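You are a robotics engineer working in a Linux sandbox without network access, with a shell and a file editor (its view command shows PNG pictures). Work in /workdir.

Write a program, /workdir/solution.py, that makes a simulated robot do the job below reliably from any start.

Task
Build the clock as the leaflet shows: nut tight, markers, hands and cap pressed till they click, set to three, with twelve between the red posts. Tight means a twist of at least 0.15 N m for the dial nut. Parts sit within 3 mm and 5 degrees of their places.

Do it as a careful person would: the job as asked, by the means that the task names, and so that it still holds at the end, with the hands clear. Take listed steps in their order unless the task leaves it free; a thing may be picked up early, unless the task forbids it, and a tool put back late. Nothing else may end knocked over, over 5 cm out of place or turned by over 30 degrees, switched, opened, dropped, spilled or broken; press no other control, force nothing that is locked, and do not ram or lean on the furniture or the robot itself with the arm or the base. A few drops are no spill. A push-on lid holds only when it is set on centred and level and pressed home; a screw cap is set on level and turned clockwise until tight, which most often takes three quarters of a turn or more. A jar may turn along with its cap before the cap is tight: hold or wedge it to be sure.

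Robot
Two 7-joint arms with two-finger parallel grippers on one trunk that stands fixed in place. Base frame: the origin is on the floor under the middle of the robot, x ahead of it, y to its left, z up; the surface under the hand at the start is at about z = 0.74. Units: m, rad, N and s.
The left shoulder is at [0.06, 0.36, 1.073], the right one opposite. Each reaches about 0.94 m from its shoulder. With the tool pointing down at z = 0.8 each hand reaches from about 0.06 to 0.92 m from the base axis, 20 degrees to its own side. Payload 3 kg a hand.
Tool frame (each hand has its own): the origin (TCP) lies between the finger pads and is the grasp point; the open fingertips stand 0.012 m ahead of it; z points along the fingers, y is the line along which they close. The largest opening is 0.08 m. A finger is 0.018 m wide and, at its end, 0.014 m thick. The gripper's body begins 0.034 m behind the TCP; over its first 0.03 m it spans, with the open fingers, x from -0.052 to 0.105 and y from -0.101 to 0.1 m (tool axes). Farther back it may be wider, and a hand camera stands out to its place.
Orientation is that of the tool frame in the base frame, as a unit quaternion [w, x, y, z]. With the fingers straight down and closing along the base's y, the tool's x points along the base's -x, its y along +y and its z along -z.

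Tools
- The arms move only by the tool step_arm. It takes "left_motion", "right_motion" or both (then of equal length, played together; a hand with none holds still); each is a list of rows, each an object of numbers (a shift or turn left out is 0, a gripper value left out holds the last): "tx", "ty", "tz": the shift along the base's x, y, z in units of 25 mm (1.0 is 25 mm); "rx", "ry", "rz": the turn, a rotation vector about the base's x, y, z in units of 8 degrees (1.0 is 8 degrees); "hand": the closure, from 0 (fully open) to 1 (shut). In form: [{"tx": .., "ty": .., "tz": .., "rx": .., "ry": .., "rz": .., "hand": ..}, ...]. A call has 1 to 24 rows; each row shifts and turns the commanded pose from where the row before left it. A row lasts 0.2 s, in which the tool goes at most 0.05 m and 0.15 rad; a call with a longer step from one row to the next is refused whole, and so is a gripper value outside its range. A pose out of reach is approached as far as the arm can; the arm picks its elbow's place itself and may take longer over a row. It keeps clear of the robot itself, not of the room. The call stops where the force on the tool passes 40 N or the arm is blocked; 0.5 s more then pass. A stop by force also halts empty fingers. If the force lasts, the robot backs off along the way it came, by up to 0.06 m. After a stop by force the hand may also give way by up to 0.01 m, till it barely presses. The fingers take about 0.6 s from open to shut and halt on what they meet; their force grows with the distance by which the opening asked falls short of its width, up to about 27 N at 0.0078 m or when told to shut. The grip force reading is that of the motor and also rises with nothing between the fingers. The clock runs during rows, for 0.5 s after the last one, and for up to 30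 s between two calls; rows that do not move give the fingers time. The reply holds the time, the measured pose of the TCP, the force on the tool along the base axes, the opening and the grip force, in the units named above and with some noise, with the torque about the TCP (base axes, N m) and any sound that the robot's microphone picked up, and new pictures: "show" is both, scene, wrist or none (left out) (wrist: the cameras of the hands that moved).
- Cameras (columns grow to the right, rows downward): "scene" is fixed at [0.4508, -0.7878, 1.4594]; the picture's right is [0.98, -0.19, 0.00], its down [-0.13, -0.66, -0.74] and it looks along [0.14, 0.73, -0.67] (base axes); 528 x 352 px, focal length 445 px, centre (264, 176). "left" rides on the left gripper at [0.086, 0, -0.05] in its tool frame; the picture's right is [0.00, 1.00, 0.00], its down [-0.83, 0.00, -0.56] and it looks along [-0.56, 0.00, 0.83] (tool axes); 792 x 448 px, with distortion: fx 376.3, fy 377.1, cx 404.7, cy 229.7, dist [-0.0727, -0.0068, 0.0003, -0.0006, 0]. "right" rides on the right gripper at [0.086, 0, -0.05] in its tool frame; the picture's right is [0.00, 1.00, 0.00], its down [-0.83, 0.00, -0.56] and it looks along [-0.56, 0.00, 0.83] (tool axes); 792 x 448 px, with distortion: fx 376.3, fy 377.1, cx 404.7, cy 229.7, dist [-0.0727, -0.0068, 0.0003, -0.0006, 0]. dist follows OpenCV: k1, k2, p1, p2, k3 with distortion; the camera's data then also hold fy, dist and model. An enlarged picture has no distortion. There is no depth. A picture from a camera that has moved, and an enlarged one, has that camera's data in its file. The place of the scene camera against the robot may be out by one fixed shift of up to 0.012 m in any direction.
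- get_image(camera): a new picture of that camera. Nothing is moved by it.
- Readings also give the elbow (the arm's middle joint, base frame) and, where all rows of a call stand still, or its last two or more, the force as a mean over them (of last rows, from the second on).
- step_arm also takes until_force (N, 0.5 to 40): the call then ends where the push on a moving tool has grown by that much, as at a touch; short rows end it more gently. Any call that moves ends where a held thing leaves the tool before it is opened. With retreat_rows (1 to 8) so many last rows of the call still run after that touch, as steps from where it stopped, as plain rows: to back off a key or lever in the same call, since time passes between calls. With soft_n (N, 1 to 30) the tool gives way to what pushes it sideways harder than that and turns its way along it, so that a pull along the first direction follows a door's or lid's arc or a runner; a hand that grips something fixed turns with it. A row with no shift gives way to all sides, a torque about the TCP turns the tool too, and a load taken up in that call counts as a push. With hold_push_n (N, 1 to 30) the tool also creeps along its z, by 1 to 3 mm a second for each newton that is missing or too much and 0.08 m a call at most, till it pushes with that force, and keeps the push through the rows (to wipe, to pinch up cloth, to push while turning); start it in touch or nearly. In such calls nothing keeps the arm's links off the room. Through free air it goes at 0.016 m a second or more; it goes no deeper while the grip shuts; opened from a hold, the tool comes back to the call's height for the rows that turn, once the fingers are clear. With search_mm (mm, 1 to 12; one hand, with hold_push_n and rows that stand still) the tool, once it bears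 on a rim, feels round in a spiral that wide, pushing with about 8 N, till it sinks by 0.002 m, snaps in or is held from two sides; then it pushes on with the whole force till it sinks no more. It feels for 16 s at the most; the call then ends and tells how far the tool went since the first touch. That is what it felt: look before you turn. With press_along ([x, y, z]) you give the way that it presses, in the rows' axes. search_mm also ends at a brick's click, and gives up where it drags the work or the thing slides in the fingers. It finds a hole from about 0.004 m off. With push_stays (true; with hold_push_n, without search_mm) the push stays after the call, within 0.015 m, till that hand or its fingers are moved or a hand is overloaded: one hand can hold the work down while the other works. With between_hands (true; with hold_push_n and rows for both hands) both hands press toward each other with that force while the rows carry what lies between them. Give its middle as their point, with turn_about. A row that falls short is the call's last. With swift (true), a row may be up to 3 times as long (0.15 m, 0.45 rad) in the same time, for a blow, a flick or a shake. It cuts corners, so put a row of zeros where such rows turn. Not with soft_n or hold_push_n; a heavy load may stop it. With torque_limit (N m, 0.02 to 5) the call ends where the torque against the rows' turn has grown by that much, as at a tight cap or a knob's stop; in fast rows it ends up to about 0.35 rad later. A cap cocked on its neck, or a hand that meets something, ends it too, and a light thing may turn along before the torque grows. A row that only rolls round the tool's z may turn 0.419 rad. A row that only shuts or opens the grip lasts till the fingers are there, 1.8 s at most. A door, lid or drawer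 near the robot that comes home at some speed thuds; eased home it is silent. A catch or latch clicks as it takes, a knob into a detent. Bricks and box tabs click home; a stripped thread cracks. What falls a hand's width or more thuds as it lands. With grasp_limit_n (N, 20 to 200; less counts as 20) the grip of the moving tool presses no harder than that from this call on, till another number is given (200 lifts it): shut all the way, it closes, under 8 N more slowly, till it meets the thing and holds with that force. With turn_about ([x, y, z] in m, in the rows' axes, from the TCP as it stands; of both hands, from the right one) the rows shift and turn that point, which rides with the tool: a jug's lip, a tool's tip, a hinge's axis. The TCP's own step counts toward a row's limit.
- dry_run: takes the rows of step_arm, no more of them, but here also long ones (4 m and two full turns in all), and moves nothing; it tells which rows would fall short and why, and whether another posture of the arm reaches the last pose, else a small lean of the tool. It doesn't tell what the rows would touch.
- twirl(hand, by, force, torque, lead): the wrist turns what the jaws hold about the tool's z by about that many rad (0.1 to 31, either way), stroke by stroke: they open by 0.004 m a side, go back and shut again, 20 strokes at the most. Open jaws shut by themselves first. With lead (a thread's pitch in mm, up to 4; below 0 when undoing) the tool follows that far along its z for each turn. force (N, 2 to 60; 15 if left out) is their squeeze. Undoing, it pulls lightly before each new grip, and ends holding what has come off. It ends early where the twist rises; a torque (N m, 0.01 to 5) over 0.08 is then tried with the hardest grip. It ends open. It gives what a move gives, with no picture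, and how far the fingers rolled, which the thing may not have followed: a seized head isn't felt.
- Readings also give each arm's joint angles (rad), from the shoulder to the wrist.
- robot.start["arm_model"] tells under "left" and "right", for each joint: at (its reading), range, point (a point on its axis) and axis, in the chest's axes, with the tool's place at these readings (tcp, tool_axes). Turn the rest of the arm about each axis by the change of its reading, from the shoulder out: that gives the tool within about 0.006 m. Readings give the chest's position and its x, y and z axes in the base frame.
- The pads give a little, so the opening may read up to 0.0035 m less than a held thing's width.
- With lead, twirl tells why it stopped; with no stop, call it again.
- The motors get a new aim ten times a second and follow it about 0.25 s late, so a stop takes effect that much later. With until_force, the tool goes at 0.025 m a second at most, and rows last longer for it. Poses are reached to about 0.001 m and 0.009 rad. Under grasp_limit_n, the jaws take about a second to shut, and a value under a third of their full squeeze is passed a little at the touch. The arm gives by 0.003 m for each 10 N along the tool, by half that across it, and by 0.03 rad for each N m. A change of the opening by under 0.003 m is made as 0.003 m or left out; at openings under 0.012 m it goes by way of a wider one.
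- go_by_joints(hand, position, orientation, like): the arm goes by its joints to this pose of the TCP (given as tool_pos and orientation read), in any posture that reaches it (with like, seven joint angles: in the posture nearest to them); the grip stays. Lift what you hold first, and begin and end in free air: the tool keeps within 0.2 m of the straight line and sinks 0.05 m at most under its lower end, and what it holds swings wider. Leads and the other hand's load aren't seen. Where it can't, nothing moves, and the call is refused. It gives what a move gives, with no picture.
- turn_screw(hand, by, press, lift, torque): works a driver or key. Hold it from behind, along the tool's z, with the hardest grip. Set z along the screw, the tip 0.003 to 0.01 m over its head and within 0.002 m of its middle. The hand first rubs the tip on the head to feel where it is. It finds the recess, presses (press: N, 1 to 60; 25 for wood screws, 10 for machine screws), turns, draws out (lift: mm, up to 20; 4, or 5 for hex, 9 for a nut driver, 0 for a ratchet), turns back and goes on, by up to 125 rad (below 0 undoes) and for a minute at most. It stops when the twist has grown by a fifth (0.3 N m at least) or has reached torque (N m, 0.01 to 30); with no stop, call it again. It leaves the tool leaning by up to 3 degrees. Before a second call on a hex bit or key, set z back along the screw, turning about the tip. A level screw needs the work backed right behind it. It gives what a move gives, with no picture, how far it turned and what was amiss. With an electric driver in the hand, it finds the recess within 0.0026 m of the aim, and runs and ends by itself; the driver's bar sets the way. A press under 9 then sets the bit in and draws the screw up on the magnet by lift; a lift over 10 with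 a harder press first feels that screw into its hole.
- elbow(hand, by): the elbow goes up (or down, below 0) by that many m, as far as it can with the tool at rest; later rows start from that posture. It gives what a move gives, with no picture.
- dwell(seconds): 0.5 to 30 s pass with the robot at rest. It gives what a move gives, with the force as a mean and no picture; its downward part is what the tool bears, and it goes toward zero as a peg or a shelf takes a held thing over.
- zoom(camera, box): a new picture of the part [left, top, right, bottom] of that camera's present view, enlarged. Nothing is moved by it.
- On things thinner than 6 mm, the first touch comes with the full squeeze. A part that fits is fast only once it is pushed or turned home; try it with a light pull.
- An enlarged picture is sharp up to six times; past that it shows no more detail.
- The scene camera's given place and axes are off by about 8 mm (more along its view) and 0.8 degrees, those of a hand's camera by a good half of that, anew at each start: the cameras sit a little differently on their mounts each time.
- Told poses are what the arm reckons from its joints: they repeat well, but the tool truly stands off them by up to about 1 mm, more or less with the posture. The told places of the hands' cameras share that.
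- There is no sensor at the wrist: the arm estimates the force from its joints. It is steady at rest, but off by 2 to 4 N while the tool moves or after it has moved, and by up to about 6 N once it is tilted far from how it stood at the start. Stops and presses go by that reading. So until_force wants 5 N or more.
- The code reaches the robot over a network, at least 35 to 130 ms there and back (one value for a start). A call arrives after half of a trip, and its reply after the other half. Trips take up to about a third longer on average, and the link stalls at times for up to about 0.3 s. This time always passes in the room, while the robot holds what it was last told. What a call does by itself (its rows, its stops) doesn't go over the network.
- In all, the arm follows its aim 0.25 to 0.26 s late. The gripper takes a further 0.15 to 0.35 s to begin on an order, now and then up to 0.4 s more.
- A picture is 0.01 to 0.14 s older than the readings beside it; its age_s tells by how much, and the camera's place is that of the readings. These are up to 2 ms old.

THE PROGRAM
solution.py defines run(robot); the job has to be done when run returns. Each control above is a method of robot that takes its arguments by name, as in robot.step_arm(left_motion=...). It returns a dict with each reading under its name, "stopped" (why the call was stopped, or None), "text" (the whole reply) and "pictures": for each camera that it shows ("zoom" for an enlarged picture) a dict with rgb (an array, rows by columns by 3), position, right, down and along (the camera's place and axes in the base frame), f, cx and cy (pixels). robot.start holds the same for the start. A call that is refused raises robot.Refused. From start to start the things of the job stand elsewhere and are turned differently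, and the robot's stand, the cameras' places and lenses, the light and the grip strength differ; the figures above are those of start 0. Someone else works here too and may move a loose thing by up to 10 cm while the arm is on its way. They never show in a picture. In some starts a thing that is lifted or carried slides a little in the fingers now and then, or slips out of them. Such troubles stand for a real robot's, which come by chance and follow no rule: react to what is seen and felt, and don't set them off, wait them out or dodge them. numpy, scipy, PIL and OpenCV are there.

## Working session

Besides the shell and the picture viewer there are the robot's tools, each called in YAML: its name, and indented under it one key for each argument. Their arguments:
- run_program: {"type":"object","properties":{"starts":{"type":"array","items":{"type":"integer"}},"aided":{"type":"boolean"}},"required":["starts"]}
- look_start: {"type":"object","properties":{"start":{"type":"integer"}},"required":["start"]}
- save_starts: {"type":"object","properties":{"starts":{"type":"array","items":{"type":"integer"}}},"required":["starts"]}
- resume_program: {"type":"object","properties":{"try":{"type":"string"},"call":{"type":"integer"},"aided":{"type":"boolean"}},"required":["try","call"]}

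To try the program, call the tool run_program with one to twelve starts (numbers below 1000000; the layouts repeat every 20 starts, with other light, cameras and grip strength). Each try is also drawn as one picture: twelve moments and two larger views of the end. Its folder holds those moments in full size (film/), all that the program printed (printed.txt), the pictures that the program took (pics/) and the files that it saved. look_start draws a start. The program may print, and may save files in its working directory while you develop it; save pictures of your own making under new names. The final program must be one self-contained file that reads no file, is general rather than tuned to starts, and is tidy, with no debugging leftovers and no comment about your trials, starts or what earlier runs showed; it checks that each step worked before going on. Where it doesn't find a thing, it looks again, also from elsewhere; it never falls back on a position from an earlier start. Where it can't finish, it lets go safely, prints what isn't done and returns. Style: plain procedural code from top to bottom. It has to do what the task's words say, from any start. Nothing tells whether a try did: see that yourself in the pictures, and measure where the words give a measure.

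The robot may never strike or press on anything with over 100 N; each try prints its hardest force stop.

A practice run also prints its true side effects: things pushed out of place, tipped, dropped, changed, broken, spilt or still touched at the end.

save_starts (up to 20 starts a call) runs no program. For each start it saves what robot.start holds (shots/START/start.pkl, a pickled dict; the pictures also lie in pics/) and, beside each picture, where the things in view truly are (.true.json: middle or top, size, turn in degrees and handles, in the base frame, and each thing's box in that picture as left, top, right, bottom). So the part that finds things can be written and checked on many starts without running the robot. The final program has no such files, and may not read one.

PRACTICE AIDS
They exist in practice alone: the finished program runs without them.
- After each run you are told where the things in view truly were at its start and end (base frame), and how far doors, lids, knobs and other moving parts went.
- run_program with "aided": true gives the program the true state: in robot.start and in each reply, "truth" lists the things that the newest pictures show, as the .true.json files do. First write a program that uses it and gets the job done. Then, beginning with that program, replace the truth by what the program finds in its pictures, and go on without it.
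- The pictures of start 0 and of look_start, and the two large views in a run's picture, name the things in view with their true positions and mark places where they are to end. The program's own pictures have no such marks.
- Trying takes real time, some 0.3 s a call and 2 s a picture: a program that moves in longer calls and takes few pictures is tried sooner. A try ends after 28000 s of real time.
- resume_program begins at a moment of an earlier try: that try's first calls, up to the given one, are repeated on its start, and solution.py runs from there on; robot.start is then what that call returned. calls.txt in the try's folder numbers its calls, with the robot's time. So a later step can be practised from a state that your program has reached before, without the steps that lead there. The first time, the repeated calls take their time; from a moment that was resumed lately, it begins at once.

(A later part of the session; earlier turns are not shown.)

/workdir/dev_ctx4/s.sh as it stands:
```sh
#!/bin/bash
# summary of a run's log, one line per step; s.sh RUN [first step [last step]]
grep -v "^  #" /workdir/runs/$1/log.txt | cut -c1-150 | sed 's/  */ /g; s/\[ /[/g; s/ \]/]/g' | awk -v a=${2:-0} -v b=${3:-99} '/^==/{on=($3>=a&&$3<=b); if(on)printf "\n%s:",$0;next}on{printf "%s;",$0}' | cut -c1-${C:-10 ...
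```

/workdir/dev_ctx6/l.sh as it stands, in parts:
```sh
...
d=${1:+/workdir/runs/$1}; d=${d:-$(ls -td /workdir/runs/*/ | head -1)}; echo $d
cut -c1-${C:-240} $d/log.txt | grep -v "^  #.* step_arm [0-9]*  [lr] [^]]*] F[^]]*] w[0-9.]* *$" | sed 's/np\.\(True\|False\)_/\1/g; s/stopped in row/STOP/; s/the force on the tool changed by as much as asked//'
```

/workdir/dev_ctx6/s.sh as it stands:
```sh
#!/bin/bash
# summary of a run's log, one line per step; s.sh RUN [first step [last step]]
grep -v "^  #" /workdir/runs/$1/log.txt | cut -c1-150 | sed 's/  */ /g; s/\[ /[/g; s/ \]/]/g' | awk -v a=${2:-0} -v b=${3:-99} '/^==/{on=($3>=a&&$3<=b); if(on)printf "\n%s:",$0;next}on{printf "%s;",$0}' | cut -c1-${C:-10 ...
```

```bash
cd /workdir && cat dev/hook.py; cat dev/p2_vision.py
```

```text
# ================= DEV HOOK =================
import pickle as _pk, os as _os, time as _time, traceback as _tb, builtins as _bi, re as _re
_log = open('log.txt', 'w')
np.set_printoptions(suppress=True, precision=2, linewidth=200)
def print(*a):
    _bi.print(*a, file=_log, flush=True)
    if str(a[0]).startswith('TROUBLE'): _bi.print(str(a[0])[8:110])
class _Rob:
    def __init__(s, r): s.r = r; s.n = 0; s.ey = 0; s.h = 'left'; s.start = r.start; s.Refused = r.Refused
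    def __getattr__(s, name):
        f = getattr(s.r, name)
        def g(**k):
            s.n += 1
            rep = f(**k)
            if 'truth' in rep: s.truth = rep['truth']
            if name != 'zoom':
                h = k.get('hand') or ('left' if 'left_motion' in k else 'right' if 'right_motion' in k else getattr(s, 'h', 'left')); s.h = h
                opts = {a: b for a, b in k.items() if not a.endswith('_motion')}
                s.ey = max(s.ey, rep['left_elbow'][1]); opts = {a: b for a, b in opts.items() if a not in ('hand', 'position', 'orientation', 'like')}
                if name == 'go_by_joints': opts = np.array(rep[h + '_joint angles'])
                rows = k.get(h + '_motion', [])
                extra = _re.sub(r'stops so far: \d+, the hardest at \d+ N', '', ' '.join(l for l in rep['text'].split('\n') if not _re.match(r'(left_|right_|time|chest|\w+ joints allow)', l)))
                hs = HANDS if 'left_motion' in k and 'right_motion' in k or name == 'dwell' and getattr(W, 'two', 0) else [h]
                if name != 'dwell' or VERBOSE: print(f"  #{s.n} t{rep['time']:.0f} {name} {len(rows)}{rows[0] if len(rows)==1 and 'hand' in rows[0] else ''} {opts if len(opts) else ''}", *[f"{h[0]} {np.array(rep[h+'_tool_pos'])*1000} F{np.round(rep[h+'_contact_force'],0)} w{rep[h+'_grip_width']*1000:.1f}" for h in hs], extra[:400])
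            return rep
        return g
_fit, _cv, _wv, _pics = fit, close_view, wide_view, []
def _flush():
    while _pics:
        n, v = _pics.pop(0)
        im = np.clip(np.exp(v.shade) - 16, 0, 255).astype('u1')[..., ::-1].copy()
        im[v.clear == 0] = im[v.clear == 0] * 0.75 + 20
        for k, (o, p, seen) in enumerate(list(v.marks.values())[-14:]):
            for q in traced(v, o, p)[1]:
                if np.abs(q).max() < 5000: cv2.circle(im, (int(q[0] * 16), int(q[1] * 16)), 20, (255, 255, 0) if seen > .6 else (0, 0, 255), -1, cv2.LINE_AA, 4)
            if k < 4: cv2.putText(im, f'{seen:.2f}', (5, 60 + 25 * k), 0, .8, (0, 255, 255), 2)
        cv2.putText(im, f'#{n}', (5, 28), 0, 1, (0, 255, 0), 2)
        cv2.imwrite(f'v{n:04d}.jpg', im)
        if KEEP:
            u = SimpleNamespace(**vars(v)); u.rgb = cv2.imencode('.png', np.clip(np.exp(v.shade) - 15.5, 0, 255).astype('u1'))[1]; u.clear = cv2.imencode('.png', v.clear)[1]
            u.fields = {}; u.marks = {k: m[1:] for k, m in v.marks.items()}; del u.shade; _pk.dump(u, open(f'v{n:04d}.pkl', 'wb'))
def fit(views, outline, pose, doubt, reach=MM, in_view=0.5):
    p, seen = _fit(views, outline, pose, doubt, reach, in_view)
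    for v in views:
        if hasattr(v, 'marks'): v.marks[(getattr(getattr(outline, 'func', outline), '__name__', '').replace('case', 'movement'), *np.round(p[:2, 3] * 40))] = (outline, p, seen)
    return p, seen
def _keep(v):
    if len(_pics) > 6: keep = _pics[-5:]; del _pics[-5:]; _flush(); _pics.extend(keep)
    v.marks = {}; _pics.append((W.robot.n, v)); return v
def close_view(*a, **k): return _keep(_cv(*a, **k))
def wide_view(*a, **k): return _keep(_wv(*a, **k))
def _save(i):
    d = {k: v for k, v in vars(W).items() if k != 'robot'}
    d['examined'] = None
    d['views'] = [SimpleNamespace(**{**vars(v), 'fields': {}, 'marks': {}, 'shade': v.shade.astype('f2')}) for v in W.views[-6:]]
    _pk.dump((W.robot.n, d), open(f'ck{i}.pkl', 'wb'))
def run(robot):
    rob = _Rob(robot); first = 0; t0 = _time.time()
    if RESUME:
        first = RESUME[1]; rob.n, d = _pk.load(open(f'/workdir/runs/{RESUME[0]}/ck{first}.pkl', 'rb')); vars(W).update(d); W.robot = rob; W.examined = None; W.failed_grips = []
        for v in W.views: v.shade = v.shade.astype('f4')
    else:
        begin(rob)
    try:
        for i, (name, step) in list(enumerate(STEPS))[first:LAST]:
            if not W.settled: rest()
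            _save(i); print(f'== step {i} {name} call {rob.n} real {_time.time()-t0:.0f} elbow y {rob.ey:.2f}'); rob.ey = 0
            if not persist(name, step): _bi.print('GAVE UP', name); break
        if LAST is None: stand_back()
        rest(); _save(i + 1); print(f'== step {i+1} end call {rob.n}')
    except Exception:
        print(_tb.format_exc()[-900:]); _bi.print('FAILED')
    _flush()


# ---------------------------------------------------------------- outlines
# An outline is a function of the eye's place in a thing's frame. It gives rows of points on the
# thing's visible edges, each followed by the edge's direction.

def ring(radius, z, count=48, centre=(0, 0)):
    angles = (np.arange(count) + 0.5) * 2 * np.pi / count
    return np.c_[radius * heading(angles) + [centre[0], centre[1], z], heading(angles + np.pi / 2)]


def segment(a, b, count=8):
    a, b = np.array(a, float), np.array(b, float)
    return np.c_[np.linspace(a, b, count + 2)[1:-1], np.tile(unit(b - a), (count, 1))]


def carried(pose, edges):
    return np.c_[place(pose, edges[:, :3]), edges[:, 3:] @ pose[:3, :3].T]


def facing(edges, eye):
    """Which points of an anticlockwise level edge have their outer side toward the eye."""
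    return (np.cross(edges[:, 3:], UP) * (eye - edges[:, :3])).sum(1) > 0


def flanks(radius, low, high, eye, count=6):
    """The two straight edges of an upright cylinder."""
    distance = np.hypot(eye[0], eye[1])
    if distance < 2 * radius or distance * (high - low) < 1.2 * MM * np.linalg.norm(eye):
        return np.zeros((0, 6))
    feet = radius * heading(bearing(eye) + np.array([-1, 1]) * np.arccos(radius / distance))
    return np.vstack([segment(foot + low * UP, foot + high * UP, count) for foot in feet])


def rounded_rim(part, eye):
    """Where a part's bevelled or domed top stands against the background."""
    curve = (part.radius ** 2 + part.dome ** 2) / (2 * part.dome) if part.dome else part.bevel
    least = np.arccos(part.radius / curve) if part.dome else 0.0
    edges = ring(1, 0)
    slopes = np.arctan(-(edges[:, :3] @ eye) / (eye[2] + 1e-9))
    normals = np.maximum(slopes, least)[:, None]
    edges[:, :3] *= part.radius + curve * (np.cos(normals) - np.cos(least))
    edges[:, 2:3] = part.dome + curve * (np.sin(normals) - 1)
    return edges[slopes > 0]


def round_outline(part, eye):
    """A disc, ring, marker, cap or hub with the middle of its top at the origin, seen from any side."""
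    above, below = eye[2] > 0, eye[2] < -part.height
    foot = ring(part.radius, -part.height)
    edges = [foot[facing(foot, eye) != below]]
    if part.bore and above:
        edges += [ring(part.bore, 0, 32), ring(part.radius - part.bevel, 0)]
    else:
        edges += [flanks(part.radius, -part.height, -part.bevel, eye), rounded_rim(part, eye)]
    if part.bore and below:
        edges += [ring(part.bore, -part.height, 32)]
    if part.pin:
        end = -part.height - part.pin
        tip = ring(part.pin_radius - MM, end, 12)
        pin = np.vstack([flanks(part.pin_radius, end + MM, -part.height, eye, 4), tip[facing(tip, eye) != (eye[2] < end)]])
        crossings = pin[:, :3] + (eye - pin[:, :3]) * ((part.height + pin[:, 2]) / (pin[:, 2] - eye[2]))[:, None]
        edges.append(pin[below | (np.hypot(*crossings[:, :2].T) > part.radius + 0.5 * MM)])
    if len(part.blade):
        edges.append(blade_outline(part, eye))
    return np.vstack(edges)


def fallen_outline(part, eye):
    """A part without its blade, with the inner edges that tell its top from its foot."""
    edges = [round_outline(without_blade(part), eye)]
    if part.bore:
        return edges[0]
    if eye[2] < -part.height:
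        foot = ring(part.radius, -part.height)
        edges += [foot[facing(foot, eye)]] + [ring(SHAFT[-1][0], -part.height, 16)] * bool(part.dome)
    elif eye[2] > 0:
        top = ring(part.radius - part.bevel / 2, -part.bevel / 2)
        edges.append(top[facing(top, eye)])
    if part.pin and eye[2] < -part.height - part.pin:
        base, tip = ring(part.pin_radius, -part.height, 24), ring(part.pin_radius - MM, -part.height - part.pin, 12)
        edges += [base[facing(base, eye)], tip[facing(tip, eye)]]
    return np.vstack(edges)


def blade_outline(part, eye):
    z = 0.8 * MM - part.height
    return np.vstack([segment((a[0], side * a[1], z), (b[0], side * b[1], z), 12)
                      for a, b in zip(part.blade, part.blade[1:]) for side in (-1, 1)])


def without_blade(part):
    return SimpleNamespace(**{**vars(part), "blade": ()})


def box_silhouette(half, low, high, eye, count, rounding=0.0):
    """The level edges of a square box that stand against the background."""
    edges = []
    for angle in np.arange(4) * np.pi / 2:
        slant = np.arctan2(eye @ heading(angle) - half, eye[2] - high)
        x = half - rounding * (1 - np.cos(slant))
        z = (low + rounding if slant > 0 else high - rounding) - rounding * np.sin(slant)
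        edges.append(carried(upright((0, 0, 0), angle), segment((x, -0.9 * half, z), (x, 0.9 * half, z), count)))
    return np.vstack(edges)


def shaft_outline(eye, above=0.0):
    """The movement's bush, tube and spindle above a height, with the origin in the middle of the case's foot."""
    edges, low = [], max(above, CASE_HEIGHT)
    for radius, high in SHAFT:
        if high > low + 2 * MM:
            rim = ring(radius, high, 16)
            edges += [flanks(radius, low + 0.5 * MM, high - MM, eye, 10)]
            edges += [rim[facing(rim, eye) != (high == SHAFT[-1][1])]]
            low = high
    return np.vstack(edges)


def stack_outline(name, eye):
    """The shaft above a part's seat, and the nut or hub just under that seat."""
    edges = [shaft_outline(eye, SEATS[name])]
    if name in UNDER:
        part = PARTS[UNDER[name]]
        top = (SEATS[UNDER[name]] + part.height) * UP
        edges.append(carried(frame(top), np.vstack([ring(part.radius - part.bevel, 0, 32),
                                                    flanks(part.radius, -part.height, 0, eye - top, 10)])))
    return np.vstack(edges)


def case_outline(eye):
    return np.vstack([box_silhouette(CASE_HALF, 0, CASE_HEIGHT, eye, 14, 3.2 * MM), shaft_outline(eye)])


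def movement_outline(eye):
    edges = [case_outline(eye)]
    reach, half, z = HANGER
    if eye[0] > -0.6 * eye[2]:
        edges += [segment((reach, -half, z), (reach, half, z))]
        edges += [segment((reach - 10 * MM, y, z), (reach, y, z), 5) for y in (-half, half)]
    return np.vstack(edges)


def hole_places():
    """The twelve marker holes in the panel's frame."""
    return HOLE_CIRCLE * heading(np.arange(12) * np.pi / 6)


def hole_kind(hour):
    return "small marker" if hour % 3 else "large marker"


def hole_outline(kind, eye):
    return ring(HOLE_RADIUS[kind], 0, 24)


def panel_outline(eye):
    edges = [ring(HOLE_RADIUS[hole_kind(hour)], 0, 12, centre) for hour, centre in enumerate(hole_places())]
    edges.append(ring(HOLE_RADIUS["shaft"], 0, 12))
    edges.append(box_silhouette(PANEL_HALF, -PANEL_THICKNESS, 0, eye, 20))
    return np.vstack(edges)


def dial_outline(eye):
    """The panel's edges, its empty holes and the markers in the others."""
    edges = [box_silhouette(PANEL_HALF, -PANEL_THICKNESS, 0, eye, 20)]
    for hour, centre in enumerate(hole_places()):
        part = PARTS[hole_kind(hour)]
        top = centre + part.height * UP
        edges.append(carried(frame(top), round_outline(part, eye - top))[::3] if hour in W.filled
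                     else ring(HOLE_RADIUS[hole_kind(hour)], 0, 20, centre))
    return np.vstack(edges)


def cradle_outline(eye):
    """The tops of the posts' guides, with the pocket's walls or else the dial; the red posts stand toward +x."""
    edges = []
    for angle in np.arange(4) * np.pi / 2:
        side = []
        for y in (-1, 1):
            side += [segment((x, y * POST[0], GUIDE_TOP), (x, y * 91 * MM, GUIDE_TOP), 6) for x in (93.8 * MM, POST[1])]
            if not W.panel_seated:
                side += [segment((x, y * 12 * MM, POCKET_TOP), (x, y * 28 * MM, POCKET_TOP), 5) for x in (30.4 * MM, 36 * MM)]
                side += [segment((POST[0], y * POST[0], SEAT), (POST[0], y * 88 * MM, SEAT), 4)]
        edges.append(carried(upright((0, 0, 0), angle), np.vstack(side)))
    if W.panel_seated:
        top = (SEAT + PANEL_THICKNESS) * UP
        edges.append(carried(frame(top), dial_outline(eye - top)))
    return np.vstack(edges)


# ---------------------------------------------------------------- matching outlines to pictures

def lookup(image, pixels, outside=0):
    """An image's values at these pixels, without interpolation."""
    x, y = np.rint(pixels[..., 0]).astype(int), np.rint(pixels[..., 1]).astype(int)
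    inside = (x >= 0) & (y >= 0) & (x < image.shape[1]) & (y < image.shape[0])
    values = image[y.clip(0, image.shape[0] - 1), x.clip(0, image.shape[1] - 1)]
    return np.where(inside.reshape(inside.shape + (1,) * (image.ndim - 2)), values, outside)


def edge_field(shade, clear):
    """At each pixel a complex number: its size tells how surely there is an edge, its angle twice the normal's."""
    smooth = cv2.GaussianBlur(shade, (0, 0), 0.8)
    gx, gy = (cv2.Sobel(smooth, -1, *order) / 8 for order in ((1, 0), (0, 1)))
    field = ((gx * gx - gy * gy).sum(2) + 2j * (gx * gy).sum(2)) / ((gx * gx + gy * gy).sum(2) + 0.004)
    return field * cv2.erode(clear, np.ones((5, 5), np.uint8))


def pixels_per_metre(view, point):
    return view.f / max((point - view.camera[:3, 3]) @ view.camera[:3, 2], 0.02)


def traced(view, outline, pose):
    """An outline's points in the room, their pixels and the edge's normals in the picture."""
    edges = carried(pose, outline(place(inverse(pose), view.camera[:3, 3])))
    pixels = project(view, edges[:, :3])
    along = project(view, edges[:, :3] + 0.1 * MM * edges[:, 3:]) - pixels
    return edges[:, :3], pixels, unit(along[:, ::-1] * [1, -1] + 1e-12)


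def search(views, outline, poses, span, step, axes=np.eye(3)[:2]):
    """Tries each pose on a grid of shifts along two axes. Returns the best pose and its score, at most 1."""
    ticks = np.arange(-span, span + step / 2, step)
    grid = np.stack(np.meshgrid(ticks, ticks), -1).reshape(-1, 2)
    best, best_score = poses[0], -1.0
    for pose in poses:
        scores, seen, count = np.zeros(len(grid)), np.zeros(len(grid)), 0
        for view in views:
            shrink = max(1, int(0.8 * step * pixels_per_metre(view, pose[:3, 3]) + 0.5))
            if shrink not in view.fields:
                height, width = np.array(view.clear.shape) // shrink
                shade = view.shade[:height * shrink, :width * shrink].reshape(height, shrink, width, shrink, 3)
                clear = view.clear[shrink // 2::shrink, shrink // 2::shrink][:height, :width]
                view.fields[shrink] = edge_field(shade.mean((1, 3)), np.ascontiguousarray(clear))
            points, pixels, normals = traced(view, outline, pose)
            rates = np.stack([(project(view, points + MM * axis) - pixels) / MM for axis in axes])
            moved = (pixels + np.tensordot(grid, rates, 1) + 0.5) / shrink - 0.5
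            field = lookup(view.fields[shrink], moved)
            scores += (field * (normals[:, 0] - 1j * normals[:, 1]) ** 2).real.sum(1)
            seen += (field != 0).sum(1)
            count += len(points)
        scores /= np.maximum(seen, 0.5 * count)
        if scores.max() > best_score:
            best, best_score = frame(grid[scores.argmax()] @ axes) @ pose, scores.max()
    return best, best_score


def likeness(views, outline, pose):
    """How well the pictures show an outline at this pose, from 0 to 1."""
    return np.mean([search([view], outline, [pose], 0.5 * MM, 0.5 * MM)[1] for view in views])


def nearby_edges(view, pixels, normals, reach):
    """For each pixel: how far along its normal the best edge lies, how sure it is, and whether it is in view."""
    blur = max(0.7, reach / 6)
    step = blur / 2
    offsets = np.arange(-np.ceil(reach / step) - 6, np.ceil(reach / step) + 7) * step
    across = pixels[:, None] + offsets[:, None] * normals[:, None]
    profile = 0
    for sideways in np.array([-2, -1, 0, 1, 2]) * max(1, blur / 2):
        spots = (across + sideways * normals[:, None, ::-1] * [1, -1]).astype(np.float32)
        profile += np.exp(cv2.remap(view.shade, spots[..., 0], spots[..., 1], cv2.INTER_LINEAR, None, cv2.BORDER_REPLICATE))
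    profile /= profile.mean(1, keepdims=True)
    slope = np.linalg.norm(gaussian_filter1d(profile, 2, axis=1, order=1, mode="nearest"), axis=2) * 6
    before, at, after = slope[:, 4:-6], slope[:, 5:-5], slope[:, 6:-4]
    sure = at ** 2 / (at ** 2 + 0.15 ** 2) * ((at >= before) & (at > after))
    rows, best = np.arange(len(pixels)), (sure * np.sqrt(at) * np.exp(-(offsets[5:-5] / reach) ** 2)).argmax(1)
    before, at, after = before[rows, best], at[rows, best], after[rows, best]
    found = offsets[5:-5][best] + step * np.clip(0.5 * (after - before) / (2 * at - before - after + 1e-9), -1, 1)
    return found, sure[rows, best], lookup(view.clear, across[:, 4:-4]).all(1)


def doubts(level=0.0, height=0.0, yaw=0.0, lean=0.0, ray=np.zeros(3), axes=np.eye(3)):
    """Rows of a shift and a turn by which a pose may well be off; ray is one more shift."""
    rows = np.diag([level, level, height, lean, lean, yaw]) @ np.kron(np.eye(2), axes.T)
    return np.vstack([rows, np.r_[ray, 0, 0, 0]])


def along_ray(view, point, length):
    return length * unit(point - view.camera[:3, 3])


def fit(views, outline, pose, doubt, reach=MM, in_view=0.5):
    """Fits an outline to the pictures' edges. Returns the pose and the share of the outline that was seen."""
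    fitted, x = pose, np.zeros(len(doubt))
    for narrowing in (1, 1, 0.5, 0.5, 0.3, 0.3):
        rows, misses, sures, count = [], [], [], 0
        for view in views:
            window = max(2.0, narrowing * reach * pixels_per_metre(view, fitted[:3, 3]))
            points, pixels, normals = traced(view, outline, fitted)
            found, sure, seen = nearby_edges(view, pixels, normals, window)
            shifts = doubt[:, None, :3] + np.cross(doubt[:, None, 3:], points - fitted[:3, 3])
            rates = ((project(view, points + 0.01 * shifts) - pixels) * normals).sum(2).T / 0.01
            tolerance = max(0.7, window / 4)
            rows.append(rates[seen] / tolerance)
            misses.append(found[seen] / tolerance)
            sures.append(sure[seen])
            count += len(points)
        rows, misses, sures = np.vstack(rows), np.concatenate(misses), np.concatenate(sures)
        change = np.zeros(len(doubt))
        for _ in range(6):
            weights = 0.3 * sures / (1 + (misses - rows @ change) ** 2) ** 2
            change = np.linalg.solve(rows.T * weights @ rows + np.eye(len(doubt)), rows.T * weights @ misses - x)
        x += change
        shift, spin = (x @ doubt).reshape(2, 3)
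        fitted = frame(pose[:3, 3] + shift, turn(spin) @ pose[:3, :3])
    matched = (sures > 0.3) & (np.abs(misses - rows @ change) < 1.8)
    return fitted, matched.sum() / max(len(matched), in_view * count)


def plan_view(view, z, step):
    """The picture as seen from above if all lay at the height z: the points, their shades and which are seen."""
    x, y = np.meshgrid(np.arange(0.2, 0.95, step), np.arange(-0.75, 0.6, step), indexing="ij")
    points = np.stack([x, y, np.full_like(x, z)], -1)
    pixels = project(view, points).astype(np.float32)
    clear = lookup(view.clear, pixels).astype(np.uint8)
    rows, columns = (np.flatnonzero(clear.any(axis)) for axis in (1, 0))
    window = np.s_[rows[0]:rows[-1] + 1, columns[0]:columns[-1] + 1]
    shade = cv2.remap(view.shade, pixels[window][..., 0], pixels[window][..., 1], cv2.INTER_LINEAR)
    return points[window], shade, np.ascontiguousarray(clear[window])


def peaks(points, scores, least, spacing):
    """The points at a score map's local maxima above a least score, best first."""
    found = (scores == maximum_filter(scores, spacing)) & (scores > least)
    return points[found][np.argsort(-scores[found])]


def circles(view, z, radius, least=0.3):
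    """The middles of level circles of this radius at the height z."""
    step = 0.7 * MM
    points, shade, clear = plan_view(view, z, step)
    field = edge_field(shade, clear)
    ticks = np.arange(-int(radius / step) - 3, int(radius / step) + 4)
    spots = ticks[None] + 1j * ticks[:, None]
    weights = np.exp(-0.5 * (np.abs(spots) - radius / step) ** 2 / 0.6)
    kernel = weights * np.exp(2j * np.angle(spots)) / weights.sum()
    scores = sum(cv2.filter2D(np.float32(part(field)), -1, np.float32(part(kernel))) for part in (np.real, np.imag))
    return peaks(points, scores, least, 11)
```

```bash
cd /workdir && for r in 040_start58 040_start67 040_start73 040_start64 040_start55; do echo "#### $r"; C=2200 dev/s.sh $r 19 22; done; cat dev/t28.py; cat dev/th.py
```

```text
#### 040_start58

== step 19 hour hand call 665 real 620 elbow y 0.33: part hour hand [458.82 -395.02 757.2] 0.92 True; part hour hand [458.83 -394.93 757.33] 0.86 True; grip [0.35 0. 5.22] -81 False; dial [-0.37 -0.1 0.26] 0.94; held -0.98 [-0.23 -0.07 5.22] 0.4 0.62; held -0.97 [-0.23 -0.06 5.23] 0.9 0.63; shaft [0.43 -0.52 -0.2] 0.75 0.56; down [0.48 0.18 -0.04]; pushed 1;
== step 20 minute hand call 704 real 653 elbow y 0.41: part minute hand [669.95 190.41 757.16] 0.93 True; part minute hand [669.84 190.32 756.94] 0.87 True; grip [0.2 0. 5.01] -39 False; dial [-0.01 -0.03 -0.13] 0.96; held -1.26 [-0.55 -0.01 5.02] -6.4 0.74; held -1.29 [-0.58 -0.04 5.02] -1.9 0.62; shaft [0.4 -0.42 -0.31] 0.81 0.77; down [-0.69 -0.22 -0.33]; pushed 1;
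== step 21 cap call 742 real 689 elbow y 0.36: part cap [619.79 90.81 755.21] 0.95 True; part cap [619.94 90.29 755.47] 0.95 True; grip [0.3 0. 4.45] -75 False; dial [0. 0.42 -0.17] 0.96; held -0.53 [-0.02 -0.02 4.46] 0.0 0.81; held -0.54 [-0.02 -0.02 4.45] 0.0 0.59; SLID? [-0.03 -0.05 0.12] 0 0.52; SLID? [-0.04 -0.36 0.14] 19 0.58; shaft [0.28 -0.41 0.04] 0.61 0.79; down [0.33 -0.13 -0.06]; pushed 1;
== step 22 last look at the clock call 770 real 713 elbow y 0.28: dial [-0.52 0.8 0.06] 0.98; final large marker 0.94; final small marker 0.95; final small marker 0.95; final large marker 0.94; final small marker 0.97; final small marker 0.98; final large marker 0.95; final small marker 0.98; final small marker 0.97; final large marker 0.9; final small marker 0.96; final small marker 0.94; final cap 0.85;The hour hand is 13.2 degrees off 3. 1.0;The minute hand is 4.8 degrees off 12. 1.0;TROUBLE last look at the clock: the hour hand does not point to 3; cradle [572.89 -76.62 739.62] -166.5 1.0; dial [0.01 0.04 -0.12] 0.97; final large marker 0.93; final small marker 0.98; final small marker 0.91; final large marker 0.93; final small marker 0.97; final small marker 0.98; final large marker 0.92; final small marker 0.97; final small marker 0.95; final large marker 0.92; final small marker 0.97; final small marker 0.94; final cap 0.85;The hour hand is 13.1 degrees off 3. 1.0;The minute hand is 4.6 degrees off 12. 1.0;TROUBLE last look at the clock: the hour hand does not point to 3; cradle [572.92 -76.73 739.52] -166.5 1.0; dial [-0.15 -0.01 0.] 0.98; final large marker 0.84; final small marker 0.97; final small marker 0.97; final large marker 0.93; final small marker 0.95; final small marker 0.98; final large marker 0.94; final small marker 0.98; final small marker 0.96; final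 large marker 0.86; final small marker 0.98; final small marker 0.87; final cap 0.8;The hour hand is 13.3 degrees off 3. 1.0;The minute hand is 4.6 degrees off 12. 0.88;TROUBLE last look at the clock: the hour hand does not point to 3; cradle [573. -76.62 739.58] -166.5 1.0; dial [-0.04 0.16 -0.13] 0.97; final large marker 0.94; final small marker 0.94; final small marker 0.95; final large marker 0.94; final small marker 0.97; final small marker 0.98; final large marker 0.95; final small marker 0.98; final small marker 0.96; final large marker 0.9; final small marker 0.95; final small marker 0.95; final cap 0.87;The hour hand is 13.2 degrees off 3. 1.0;The minute hand is 4.8 degrees off 12. 1.0;TROUBLE last look at the clock: the hour hand does not point to 3; cradle [572.99 -76.7 739.52] -166

#### 040_start67

== step 19 hour hand call 718 real 704 elbow y 0.30: part hour hand [465.43 -379.47 755.41] 0.87 True; part hour hand [465.01 -379.7 756.67] 0.87 True; grip [0.77 -0.01 4.84] 12 False; dial [0.31 -0.69 -1.81] 0.96; held -1.08 [0.13 0.07 4.81] 0.2 0.63; held -0.67 [0.37 0.12 4.83] 5.7 0.55; SLID? [0.32 0.07 -0.66] 0 0.7; shaft [0.38 -0.89 -0.4] 0.69 0.56; down [0.78 -0.83 6.03]; down [-0.32 0.07 -2.07]; down [-0.32 0.07 -2.07]; pushed 0; dial [-0.44 0.54 0.09] 0.98; sits [0.18 -0.9 0.76] 14.6 0.8 0.65 0.96; dial [-0.15 -0.18 -0.04] 0.98; sits [0.12 -1.1 0.16] 0.1 0.77 0.69 0.97; top press [0.63 0.78 -0.78] 1;
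== step 20 minute hand call 781 real 768 elbow y 0.38: part minute hand [677.89 176.06 755.52] 0.85 True; part minute hand [678.07 176.49 756.76] 0.85 True; grip [-0.08 -0. 5.15] 90 False; dial [1.14 1.73 1.46] 0.89; held -0.4 [-0.32 0. 5.15] -0.1 0.87; held -0.43 [-0.34 -0.05 5.14] -0.1 0.88; shaft [-0.21 -1.6 -0.39] 0.92 0.67; down [-0.37 -0.33 11.08]; down [-0.77 0.07 0.38]; down [-0.77 0.07 0.38]; pushed 0; dial [-0.83 0.76 0.15] 0.95; sits [-0.18 -0.63 2.59] -0.7 0.59 0.67 0.52; dial [0.36 1.12 -0.08] 0.92; sits [-0.16 0.09 3.22] 4.9 0.46 0.8 0.66; dial [-0.45 0.03 0.01] 0.97; sits [0.05 -0.71 3.17] -5.3 0.48 0.66 0.33; dial [0.14 0.81 -0.02] 0.95; sits [0.28 0.09 3.59] 0.1 0.41 0.78 0.61;TROUBLE minute hand: the minute hand is not in its place; cradle [566.07 -123.88 740.28] 5.5 0.83; dial [-0.52 0.35 1.49] 0.96; sits [-0.19 -0.61 2.53] -5.3 0.59 0.69 0.35; dial [0.26 0.96 -0.33] 0.95; sits [-0.06 0.09 2.73] -0.4 0.44 0.77 0.62; stray minute hand [650.8 -126.4 805.43] [660.67 -116.27 799.39] 83 -174 0.66 False; stray minute hand [570.59 -56.37 805.43] [559.17 -52.04 804.39] 2 -75 0.5 True; stray minute hand [608.5 -333.5 756.75] [603.87 -324.92 765.04] 75 -135 0.03 False; stray minute hand [649.42 -108.77 805.43] [653.39 -126.98 794.96] 90 6 0.54 False; stray minute hand [531. -21.5 756.75] [521.45 -28.9 744.46] 88 96 0.54 False; stray minute hand [491.5 -25.5 756.75] [495.45 -29.53 749.89] 85 96 0.56 False; stray minute hand [574.48 -160.8 805.4] [569.78 -159.94 814.94] 75 -150 0.53 False; stray minute hand [584.5 -193.31 805.43] [578.03 -184.15 807.13] 84 -96 0.44 False;TROUBLE minute hand: the minute hand was not found; cradle [566.1 -123.9 740.27] 5.5 0.83; dial [-0.42 0.44 1.27] 0.96; sits [-0.19 -0.63 2.33] 81.5 0.5 0.67 0.34; dial [0.31 1. 0.04] 0.95; sits [0.28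 0.12 3.39] 0.1 0.44 0.77 0.6; stray minute hand [611. -333. 756.75] [613.92 -319.22 737.63] 105 45 0.06 False; stray minute hand [649.29 -109.95 805.58] [653.63 -126.43 793.03] 90 6 0.54 False; stray minute hand [533.5 -21.5 756.75] [542.02 -27.18 737.27] 87 96 0.5 False; stray minute hand [574. -17.5 756.75] [582.56 -23.35 737.39] 87 96 0.53 False; stray minute hand [574.84 -160.7 805.58] [
== step 21 end call 1579:

#### 040_start73

== step 19 hour hand call 734 real 716 elbow y 0.32: part hour hand [446.42 -413.01 757.01] 0.92 True; part hour hand [446.69 -412.85 757.09] 0.9 True; grip [0.58 0.01 4.82] 41 False;TROUBLE hour hand: the hour hand slipped out of the fingers; cradle [583.74 -86.75 739.47] 0.1 0.95; dial [-0.27 0.13 0.63] 0.95; sits [-0.03 -0.36 -1.72] 170.7 0.14 0.05 0.43; dial [-0.21 0.29 0.25] 0.95; sits [-0.24 -0.13 -1.68] 163.0 0.21 0.05 0.17; stray hour hand [453.5 -316.5 756.94] [453.74 -316.5 753.91] 1 41 0.88 True; plan right 48 0 -5.0 0.028; grip [-4.6 0. 4.78] 48 False; dial [0.38 -0.13 -0.16] 0.9; held -0.17 [-4.7 -0.18 4.8] 0.1 0.89; held -0.17 [-4.71 -0.2 4.8] 0.1 0.87; shaft [-0.15 -0.42 0.3] 0.81 0.53; down [0.33 -0.08 0.86]; pushed 0; dial [0.04 0.5 0.06] 0.94; sits [0.15 -0.44 1.1] -0.4 0.76 0.67 0.97; top press [0.78 0.48 -0.27] 1;
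== step 20 minute hand call 833 real 805 elbow y 0.39: part minute hand [679.83 173.51 757.] 0.9 True; part minute hand [679.75 173.59 756.95] 0.89 True; grip [0.19 -0.01 4.86] -90 False; dial [0.54 -0.9 -0.76] 0.92; held -1.07 [-0.46 -0.12 4.85] 0.9 0.72; held -1.05 [-0.44 -0.11 4.85] 0.9 0.67; shaft [-0.44 -0.01 -0.35] 0.96 0.8; down [0.83 -0.24 -0.32]; pushed 0; dial [0.62 0.31 -0.05] 0.97; sits [0.06 -0.39 1.08] -2.5 0.45 0.72 0.48; dial [-0.21 -0.42 -0.1] 0.96; sits [-0.02 0.01 1.32] 5.2 0.56 0.79 0.58; dial [0.43 0.29 -0.02] 0.96; sits [-0.13 -0.64 0.39] -7.7 0.44 0.69 0.39; dial [-0.37 -0.67 0.2] 0.97; sits [-0.44 -0.04 1.19] -2.7 0.56 0.78 0.66; top press [1.22 -1.51 -0.07] 1;
== step 21 cap call 904 real 863 elbow y 0.39: part cap [609.62 57.89 755.46] 0.94 True; part cap [609.65 57.23 755.55] 0.95 True; grip [0.52 -0.01 4.26] -90 False; dial [0.12 0.33 -0.08] 0.94; held -0.25 [0.37 -0.11 4.27] 0.0 0.5; SLID? [-0.11 -0. 0.24] 0 0.54; SLID? [-0.13 -0.07 0.26] 13 0.81; held -0.02 [-0.65 -0.09 4.64] 0.0 0.77; shaft [-0.69 0.12 -0.17] 0.89 0.76; down [0.18 -0.27 1.07]; pushed 0; dial [0.27 0.06 0.07] 0.95; sits [0.13 -0.79 -0.17] 0.0 0.81 0.79 1.0; top press [0.41 -0.63 2.03] 1;
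== step 22 last look at the clock call 943 real 897 elbow y 0.26: dial [-0.18 0.15 -0.33] 0.91; final large marker 0.55; final small marker 0.98; final small marker 0.97; final large marker 0.91; final small marker 0.96; final small marker 0.93; final large marker 0.97; final small marker 0.97; final small marker 0.95; final large marker 0.95; final small marker 0.98; final small marker 0.98; final cap 0.85;The hour hand is 0.3 degrees off 3. 1.0;The minute hand is 8.0 degrees off 12. 0.74;TROUBLE last look at the clock: the minute hand does not point to 12; cradle [583.53 -87.37 739.47] 0.1 0.98; dial [0.11 0.47 -0.13] 0.92; final large marker 0.81; final small marker 0.73; final small marker 0.92; final large marker 0.94; final small marker 0.97; final small marker 0.93; final large marker 0.91; final small marker 0.99; final small marker 0.96; final large marker 0.93; final small marker 0.98; final small marker 0.98; final cap 0.87;The hour hand is 0.2 degrees off 3. 1.0;The minute hand is 7.8 degrees off 12. 0.81;TROUBLE last look at the clock: the minute hand does not point to 12; cradle [583.25 -87.14 739.38] 0.1 0.98; dial [0.19 -0.13 -0.1] 0.92; final large marker 0.95; final small marker 0.98; final small marker 0.97; final large marker 0.9; final small marker 0.95; final small marker 0.97; final large marker 0.91; final small marker 0.96; final small marker 0.96; final large marker 0.94; final small marker 0.9; final small marker 0.71; final cap 0.8;The hour hand is 0.1 degrees off 3. 1.0;The minute hand is 7.4 degrees off 12. 0.94;TROUBLE last look at the clock: the minute hand does not point to 12; cradle [583.68 -87.12 739.44] 0.1 0.98; dial [-0.14 0.15 -0.15] 0.91; final large marker 0.51; final small marker 0.98; final small marker 0.97; final large marker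 0.91; final small marker 0.96; final small marker 0.93; final large marker 0.98; final small marker 0.96; final small marker 0.95; final large marker 0.95; final small marker 0.97; final small marker 0.98; final cap 0.86;The hour hand is 0.4 degrees off 3. 1.0;The minute hand is 7.9 degrees off 12. 0.76;TROUBLE last look at the clock: the minute hand does not point to 12; cradle [583.48 -87.06 7

#### 040_start64

== step 19 hour hand call 813 real 762 elbow y 0.31: part hour hand [534.55 -262.59 757.83] 0.91 True; part hour hand [534.91 -262.71 757.8] 0.88 True; grip [0.35 0.01 4.57] -90 False; dial [0.11 0.27 0.25] 0.93; held -0.37 [0.13 0.15 4.56] 0.8 0.67; held -0.37 [0.13 0.15 4.56] 0.8 0.65; shaft [0.66 -0.28 -0.02] 0.71 0.48; down [0.73 -0.28 1.66]; pushed 0; dial [-0.54 0.21 -0.23] 0.96; sits [0.1 0.04 0.67] -0.3 0.63 0.68 0.95; top press [0.99 -0.06 -0.59] 1;
== step 20 minute hand call 858 real 802 elbow y 0.37: part minute hand [713.01 265.17 757.74] 0.89 True; part minute hand [712.9 265.14 757.64] 0.87 True; grip [-0.34 -0.01 5.16] -36 False; dial [-0.35 0.04 -0.07] 0.94; held -0.4 [-0.58 0.35 5.16] -0.1 0.71; held -0.39 [-0.57 0.34 5.16] -0.1 0.66; shaft [0.35 -0.31 -0.45] 0.83 0.67; down [0.34 0.24 -0.24]; pushed 0; dial [-0.08 0.13 -0.] 0.97; sits [-0.04 0.1 1.73] 4.1 0.56 0.71 0.81; dial [-0.41 0.42 0.09] 0.98; sits [-0.04 0.15 1.73] 3.3 0.46 0.73 0.77; dial [-0.46 -0.11 -0.37] 0.99; sits [0. 0.21 1.31] -0.0 0.46 0.72 0.71; top press [0.93 -0.73 -0.89] 1;
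== step 21 cap call 949 real 874 elbow y 0.37: part cap [677.99 146.7 755.65] 0.92 True; part cap [678.14 146.31 756.34] 0.91 True; grip [0.11 -0.01 4.26] -90 False; dial [0.35 -0.03 0.28] 0.96; held -0.53 [-0.2 0.09 4.27] 0.0 0.85; held -0.51 [-0.19 0.11 4.27] 0.0 0.96; shaft [0.51 -0.21 -0.74] 0.83 0.76; down [0.28 -0.39 -0.56]; pushed 1;
== step 22 last look at the clock call 978 real 899 elbow y 0.29: dial [-0.31 -0.09 -0.03] 0.98; final large marker 0.91; final small marker 0.95; final small marker 0.92; final large marker 0.91; final small marker 0.92; final small marker 0.89; final large marker 0.89; final small marker 0.95; final small marker 0.97; final large marker 0.92; final small marker 0.8; final small marker 0.95; final cap 0.8;The hour hand is 0.5 degrees off 3. 0.94;The minute hand is 6.7 degrees off 12. 0.92;TROUBLE last look at the clock: the minute hand does not point to 12; cradle [675.49 -2.06 739.89] 80.9 1.0; dial [-0.09 0.07 0.16] 0.96; final large marker 0.93; final small marker 0.97; final small marker 0.92; final large marker 0.86; final small marker 0.95; final small marker 0.95; final large marker 0.88; final small marker 0.92; final small marker 0.97; final large marker 0.91; final small marker 0.95; final small marker 0.95; final cap 0.83;The hour hand is 0.3 degrees off 3. 1.0;The minute hand is 6.5 degrees off 12. 1.0;TROUBLE last look at the clock: the minute hand does not point to 12; cradle [675.68 -2.17 740.02] 80.9 1.0; dial [-0.41 0.15 0.33] 0.97; final large marker 0.88; final small marker 0.95; final small marker 0.95; final large marker 0.84; final small marker 0.93; final small marker 0.93; final large marker 0.91; final small marker 0.95; final small marker 0.96; final large marker 0.9; final small marker 0.97; final small marker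 0.95; final cap 0.82;The hour hand is 0.7 degrees off 3. 0.98;The minute hand is 6.7 degrees off 12. 0.92;TROUBLE last look at the clock: the minute hand does not point to 12; cradle [675.54 -2.04 739.95] 80.9 1.0; dial [-0.33 -0.11 0.35] 0.98; final large marker 0.91; final small marker 0.96; final small marker 0.9; final large marker 0.92; final small marker 0.94; final small marker 0.88; final large marker 0.9; final small marker 0.95; final small marker 0.97; final large marker 0.91; final small marker 0.9; final small marker 0.95; final cap 0.77;The hour hand is 0.5 degrees off 3. 0.94;The minute hand is 6.8 degrees off 12. 0.88;TROUBLE last look at the clock: the minute hand does not point to 12; cradle [675.4 -2.12 739.87

#### 040_start55

== step 19 hour hand call 687 real 669 elbow y 0.29: part hour hand [458.38 -431.41 757.7] 0.91 True; part hour hand [460.36 -436.32 757.74] 0.02 False; part hour hand [549.22 -404.35 757.78] 0.92 True; part hour hand [549.67 -404.3 757.35] 0.87 True; grip [0.21 0.01 5.51] -90 False; dial [0.61 -0.12 0.25] 0.89; held -1.07 [-0.43 -0.01 5.51] 0.4 0.72; held -1.09 [-0.45 -0.02 5.51] 0.5 0.78; shaft [-0.06 -0.48 0.13] 0.65 0.51; down [-0.25 0.54 0.56]; pushed 1;
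== step 20 minute hand call 739 real 714 elbow y 0.38: part minute hand [695.65 176.17 757.42] 0.9 True; part minute hand [695.28 177.02 757.9] 0.87 True; grip [0.19 -0. 4.83] -87 False; dial [0.55 0.36 -0.08] 0.94; held -1.09 [-0.46 0.25 4.82] 0.4 0.64; held -1.09 [-0.46 0.23 4.81] 0.3 0.67; shaft [-0.42 -0.58 -0.57] 0.88 0.73; down [0.31 -0.09 10.96]; down [-0.59 0.61 -0.44]; down [-0.59 0.61 -0.44]; pushed 1;
== step 21 cap call 776 real 751 elbow y 0.38: part cap [633.92 57.28 755.69] 0.92 True; part cap [634.51 57.21 755.94] 0.93 True; grip [-0.29 -0. 4.55] 0 False; dial [0.96 1.11 0.07] 0.96; held -0.37 [-0.51 0.13 4.57] 0.0 0.96; held -0.41 [-0.53 0.21 4.57] 0.0 0.93; shaft [0.09 -0.57 -0.14] 0.52 0.66; down [0.48 -0.41 0.2]; pushed 0; dial [-0.23 0.78 0.06] 0.97; sits [0.01 -0.54 0.49] 0.0 0.64 0.85 1.0; top press [1.17 -0.5 1.97] 1;
== step 22 last look at the clock call 815 real 785 elbow y 0.30: dial [0.16 -0.9 0.16] 0.98; final large marker 0.95; final small marker 0.95; final small marker 0.93; final large marker 0.92; final small marker 0.96; final small marker 0.97; final large marker 0.66; final small marker 0.97; final small marker 0.95; final large marker 0.91; final small marker 0.96; final small marker 0.93; final cap 0.83;The hour hand is 0.2 degrees off 3. 1.0;The minute hand is 7.5 degrees off 12. 1.0;TROUBLE last look at the clock: the minute hand does not point to 12; cradle [603.27 -171.15 740.05] 177.3 0.95; dial [-0.13 0.06 0.23] 0.96; final large marker 0.87; final small marker 0.96; final small marker 0.94; final large marker 0.88; final small marker 0.96; final small marker 0.97; final large marker 0.93; final small marker 0.8; final small marker 0.87; final large marker 0.93; final small marker 0.97; final small marker 0.93; final cap 0.81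;The hour hand is 0.3 degrees off 3. 1.0;The minute hand is 7.6 degrees off 12. 1.0;TROUBLE last look at the clock: the minute hand does not point to 12; cradle [603.02 -171.33 740.08] 177.3 0.96; dial [0.24 0.3 0.19] 0.95; final large marker 0.88; final small marker 0.94; final small marker 0.95; final large marker 0.92; final small marker 0.95; final small marker 0.57; final large marker 0.93; final small marker 0.97; final small marker 0.96; final large marker 0.89; final small marker 0.95; final small marker 0.92; final cap 0.87;The hour hand is 0.1 degrees off 3. 1.0;The minute hand is 7.6 degrees off 12. 0.98;TROUBLE last look at the clock: the minute hand does not point to 12; cradle [603.03 -170.89 739.98] 177.3 0.93; dial [0.24 -0.04 0.27] 0.98; final large marker 0.95; final small marker 0.95; final small marker 0.93; final large marker 0.91; final small marker 0.96; final small marker 0.97; final large marker 0.63; final small marker 0.97; final small marker 0.96; final large marker 0.91; final small marker 0.96; final small marker 0.92; final cap 0.84;The hour hand is 0.2 degrees off 3. 1.0;The minute hand is 7.4 degrees off 12. 1.0;TROUBLE last look at the clock: the minute hand does not point to 12; cradle [603.19 -171.

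exec(open('dev/th.py').read())
import sys
for s in sys.argv[1:]:
    run=f'040_start{s}'
    ck=sorted(glob.glob(f'runs/{run}/ck*.pkl'),key=lambda f:int(f.split('ck')[-1][:-4]))
    vars(W).update(pickle.load(open(f'runs/{run}/ck20.pkl','rb'))[1])
    print('---',s, 'twelve at',round(pointing_to(12)/DEG))
    k=0
    for n,name,f in views_of(run):
        if name not in ('hour hand','minute hand','cap','last look at the clock'): continue
        v=loadv(f)
        if not any(m[0]=='dial_outline' for m in v.marks): continue
        k+=name.startswith('last')
        if k>2: continue
        P=[p for m,(p,_) in v.marks.items() if m[0]=='dial_outline'][0]
        yaw=pointing_to(12)+wrap(bearing(P[:,0])-pointing_to(12),np.pi/2)
        out=[]
        for kind,hour in HOURS.items():
            part=PARTS[kind]; foot=P[:3,3]+(SEATS[kind]-25.5*MM)*UP
            pose,sc=aim_blade([v],part,upright(foot+part.height*UP,yaw-hour*np.pi/6),30)
            pose,seen=fit([v],partial(blade_outline,part),pose,doubts(.3*MM,MM,yaw=3*DEG))
            out.append(f"{kind[:4]} {wrap(bearing(pose[:,0])-yaw+hour*np.pi/6)/DEG:6.1f} ({sc:.2f} {seen:.2f})")
        print(n,name[:6],*out)
exec(open('dev/data.py').read())
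import main,re
def views_of(run):
    steps=[(int(m.group(2)),m.group(1)) for m in re.finditer(r'== step \d+ (.*?) call (\d+)',open(f'runs/{run}/log.txt').read())]
    for f in sorted(glob.glob(f'runs/{run}/v*.pkl')):
        n=int(f[-8:-4]); name=re.sub(r' \d+$','',[s for c,s in steps if c<n][-1]); yield n,name,f
def loadv(f):
    v=pickle.load(open(f,'rb')); v.rgb=cv2.imdecode(v.rgb,1); v.clear=cv2.imdecode(v.clear,0); v.shade=np.log(v.rgb.astype(np.float32)+16); return v
def remask(v,width):
    v.clear[:]=1; half,margin=width/2,1.5*MM
    for side in (-1, 1):
        for sections in (((0.012, 0, 0.014), (-0.006, 0, 0.014)), ((-0.006, 0.005, 0.014), (-0.03, 0.013, 0.03))):
            hide(v, place(v.tool, [(x * (0.0095 + margin), side * (half + y), z + margin) for x in (-1, 1) for z, inner, outer in sections for y in (inner - margin/4, outer + margin)]))
def held_views(run):
    for n,name,f in views_of(run):
        if name not in PARTS: continue
        v=pickle.load(open(f,'rb'))
        for k,(p,seen) in v.marks.items():
            q=inverse(v.tool)@p
            if k[0]=='round_outline' and np.linalg.norm(q[:3,3])<14*MM:
                v=loadv(f); remask(v,2*PARTS[name].radius-1.5*MM); yield n,name,v,q
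```

```bash
cd /workdir && grep -h -B4 -A1 "pop" runs/040_start55/log.txt runs/040_start61/log.txt runs/040_start65/log.txt | cut -c1-260 | head -60; echo; echo "snaps by call kind"; grep -h "snap" runs/0[34]*/log.txt | sed 's/^ *#[0-9]* t[0-9]* //; s/ [lr] \[.*//' | sed 's/step_arm [0-9]*/step_arm/' | sed "s/{'hand': [0-9.]*}/{hand}/" | sort | uniq -c | sort -rn | head -20
```

```text
   down [-0.59  0.61 -0.44]
   down [-0.59  0.61 -0.44]
  #773 t1144 step_arm 8 {'hold_push_n': 20, 'press_along': [0, 0, -1]} l [ 602.8 -171.3  833.5] F[-6.  5. 21.] w13.0 heard: snap
   pushed 1
  #774 t1146 step_arm 1{'hand': 0.7125}  l [ 602.8 -171.5  834. ] F[-0. -1.  1.] w23.0 heard: pop
  #775 t1147 step_arm 2  l [ 601.9 -170.7  852. ] F[-0. -0.  1.] w23.0 
--
  #480 t775 step_arm 7 {'until_force': 6.0} l [529.9 -69.5 813.7] F[ 1. -0.  2.] w10.5 stopped in row 7 (left hand): the force on the tool changed by as much as was asked; the commanded pose now lies on the row's line, as far along as the tool got
   down [0.04 0.5  1.38]
  #481 t778 step_arm 8 {'hold_push_n': 20, 'press_along': [0, 0, -1]} l [530.1 -70.1 812.6] F[-6.  6. 20.] w10.5 heard: snap
   pushed 1
  #482 t780 step_arm 1{'hand': 0.74375}  l [530.1 -70.3 813.4] F[ 0.  1. -0.] w20.7 heard: pop
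  #483 t782 step_arm 2  l [529.8 -70.4 832.2] F[ 0.  0. -1.] w20.7 
--
  #744 t1136 step_arm 12 {'until_force': 6.0} l [479.5 -18.4 834.9] F[-0.  1.  1.] w13.2 stopped in row 12 (left hand): the force on the tool changed by as much as was asked; the commanded pose now lies on the row's line, as far along as the tool got
   down [-0.34 -0.54 -0.43]
  #745 t1138 step_arm 8 {'hold_push_n': 20, 'press_along': [0, 0, -1]} l [479.8 -18.8 833.1] F[-5.  7. 19.] w13.2 heard: snap
   pushed 1
  #746 t1140 step_arm 1{'hand': 0.71}  l [479.8 -18.9 834.3] F[ 0.  1. -2.] w23.1 heard: pop
  #747 t1141 step_arm 2  l [479.9 -17.9 854.1] F[ 1. -1. -1.] w23.1 
--
   down [-0.48 -0.11  0.1 ]
   down [-0.48 -0.11  0.1 ]
  #803 t1130 step_arm 8 {'hold_push_n': 20, 'press_along': [0, 0, -1]} l [679.7 -64.9 833.9] F[-5.  6. 20.] w12.9 heard: snap
   pushed 1
  #804 t1132 step_arm 1{'hand': 0.71375}  l [679.6 -64.9 834.6] F[1. 1. 1.] w22.9 heard: pop
  #805 t1133 step_arm 2  l [678.8 -65.3 853.4] F[-0.  0. -1.] w22.9 

snaps by call kind
    122 step_arm {'hold_push_n': 20, 'press_along': [0, 0, -1]}
     29 step_arm {'hold_push_n': 20}
     24 step_arm {'hold_push_n': 28, 'press_along': [0, 0, -1]}
      3 step_arm {'hold_push_n': 30, 'press_along': [0, 0, -1]}
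      2 step_arm {'hold_push_n': 8, 'search_mm': 2.5}
      1 step_arm{hand} 
      1 step_arm {'hold_push_n': 8, 'press_along': [0, 0, -1], 'search_mm': 2.5}
```

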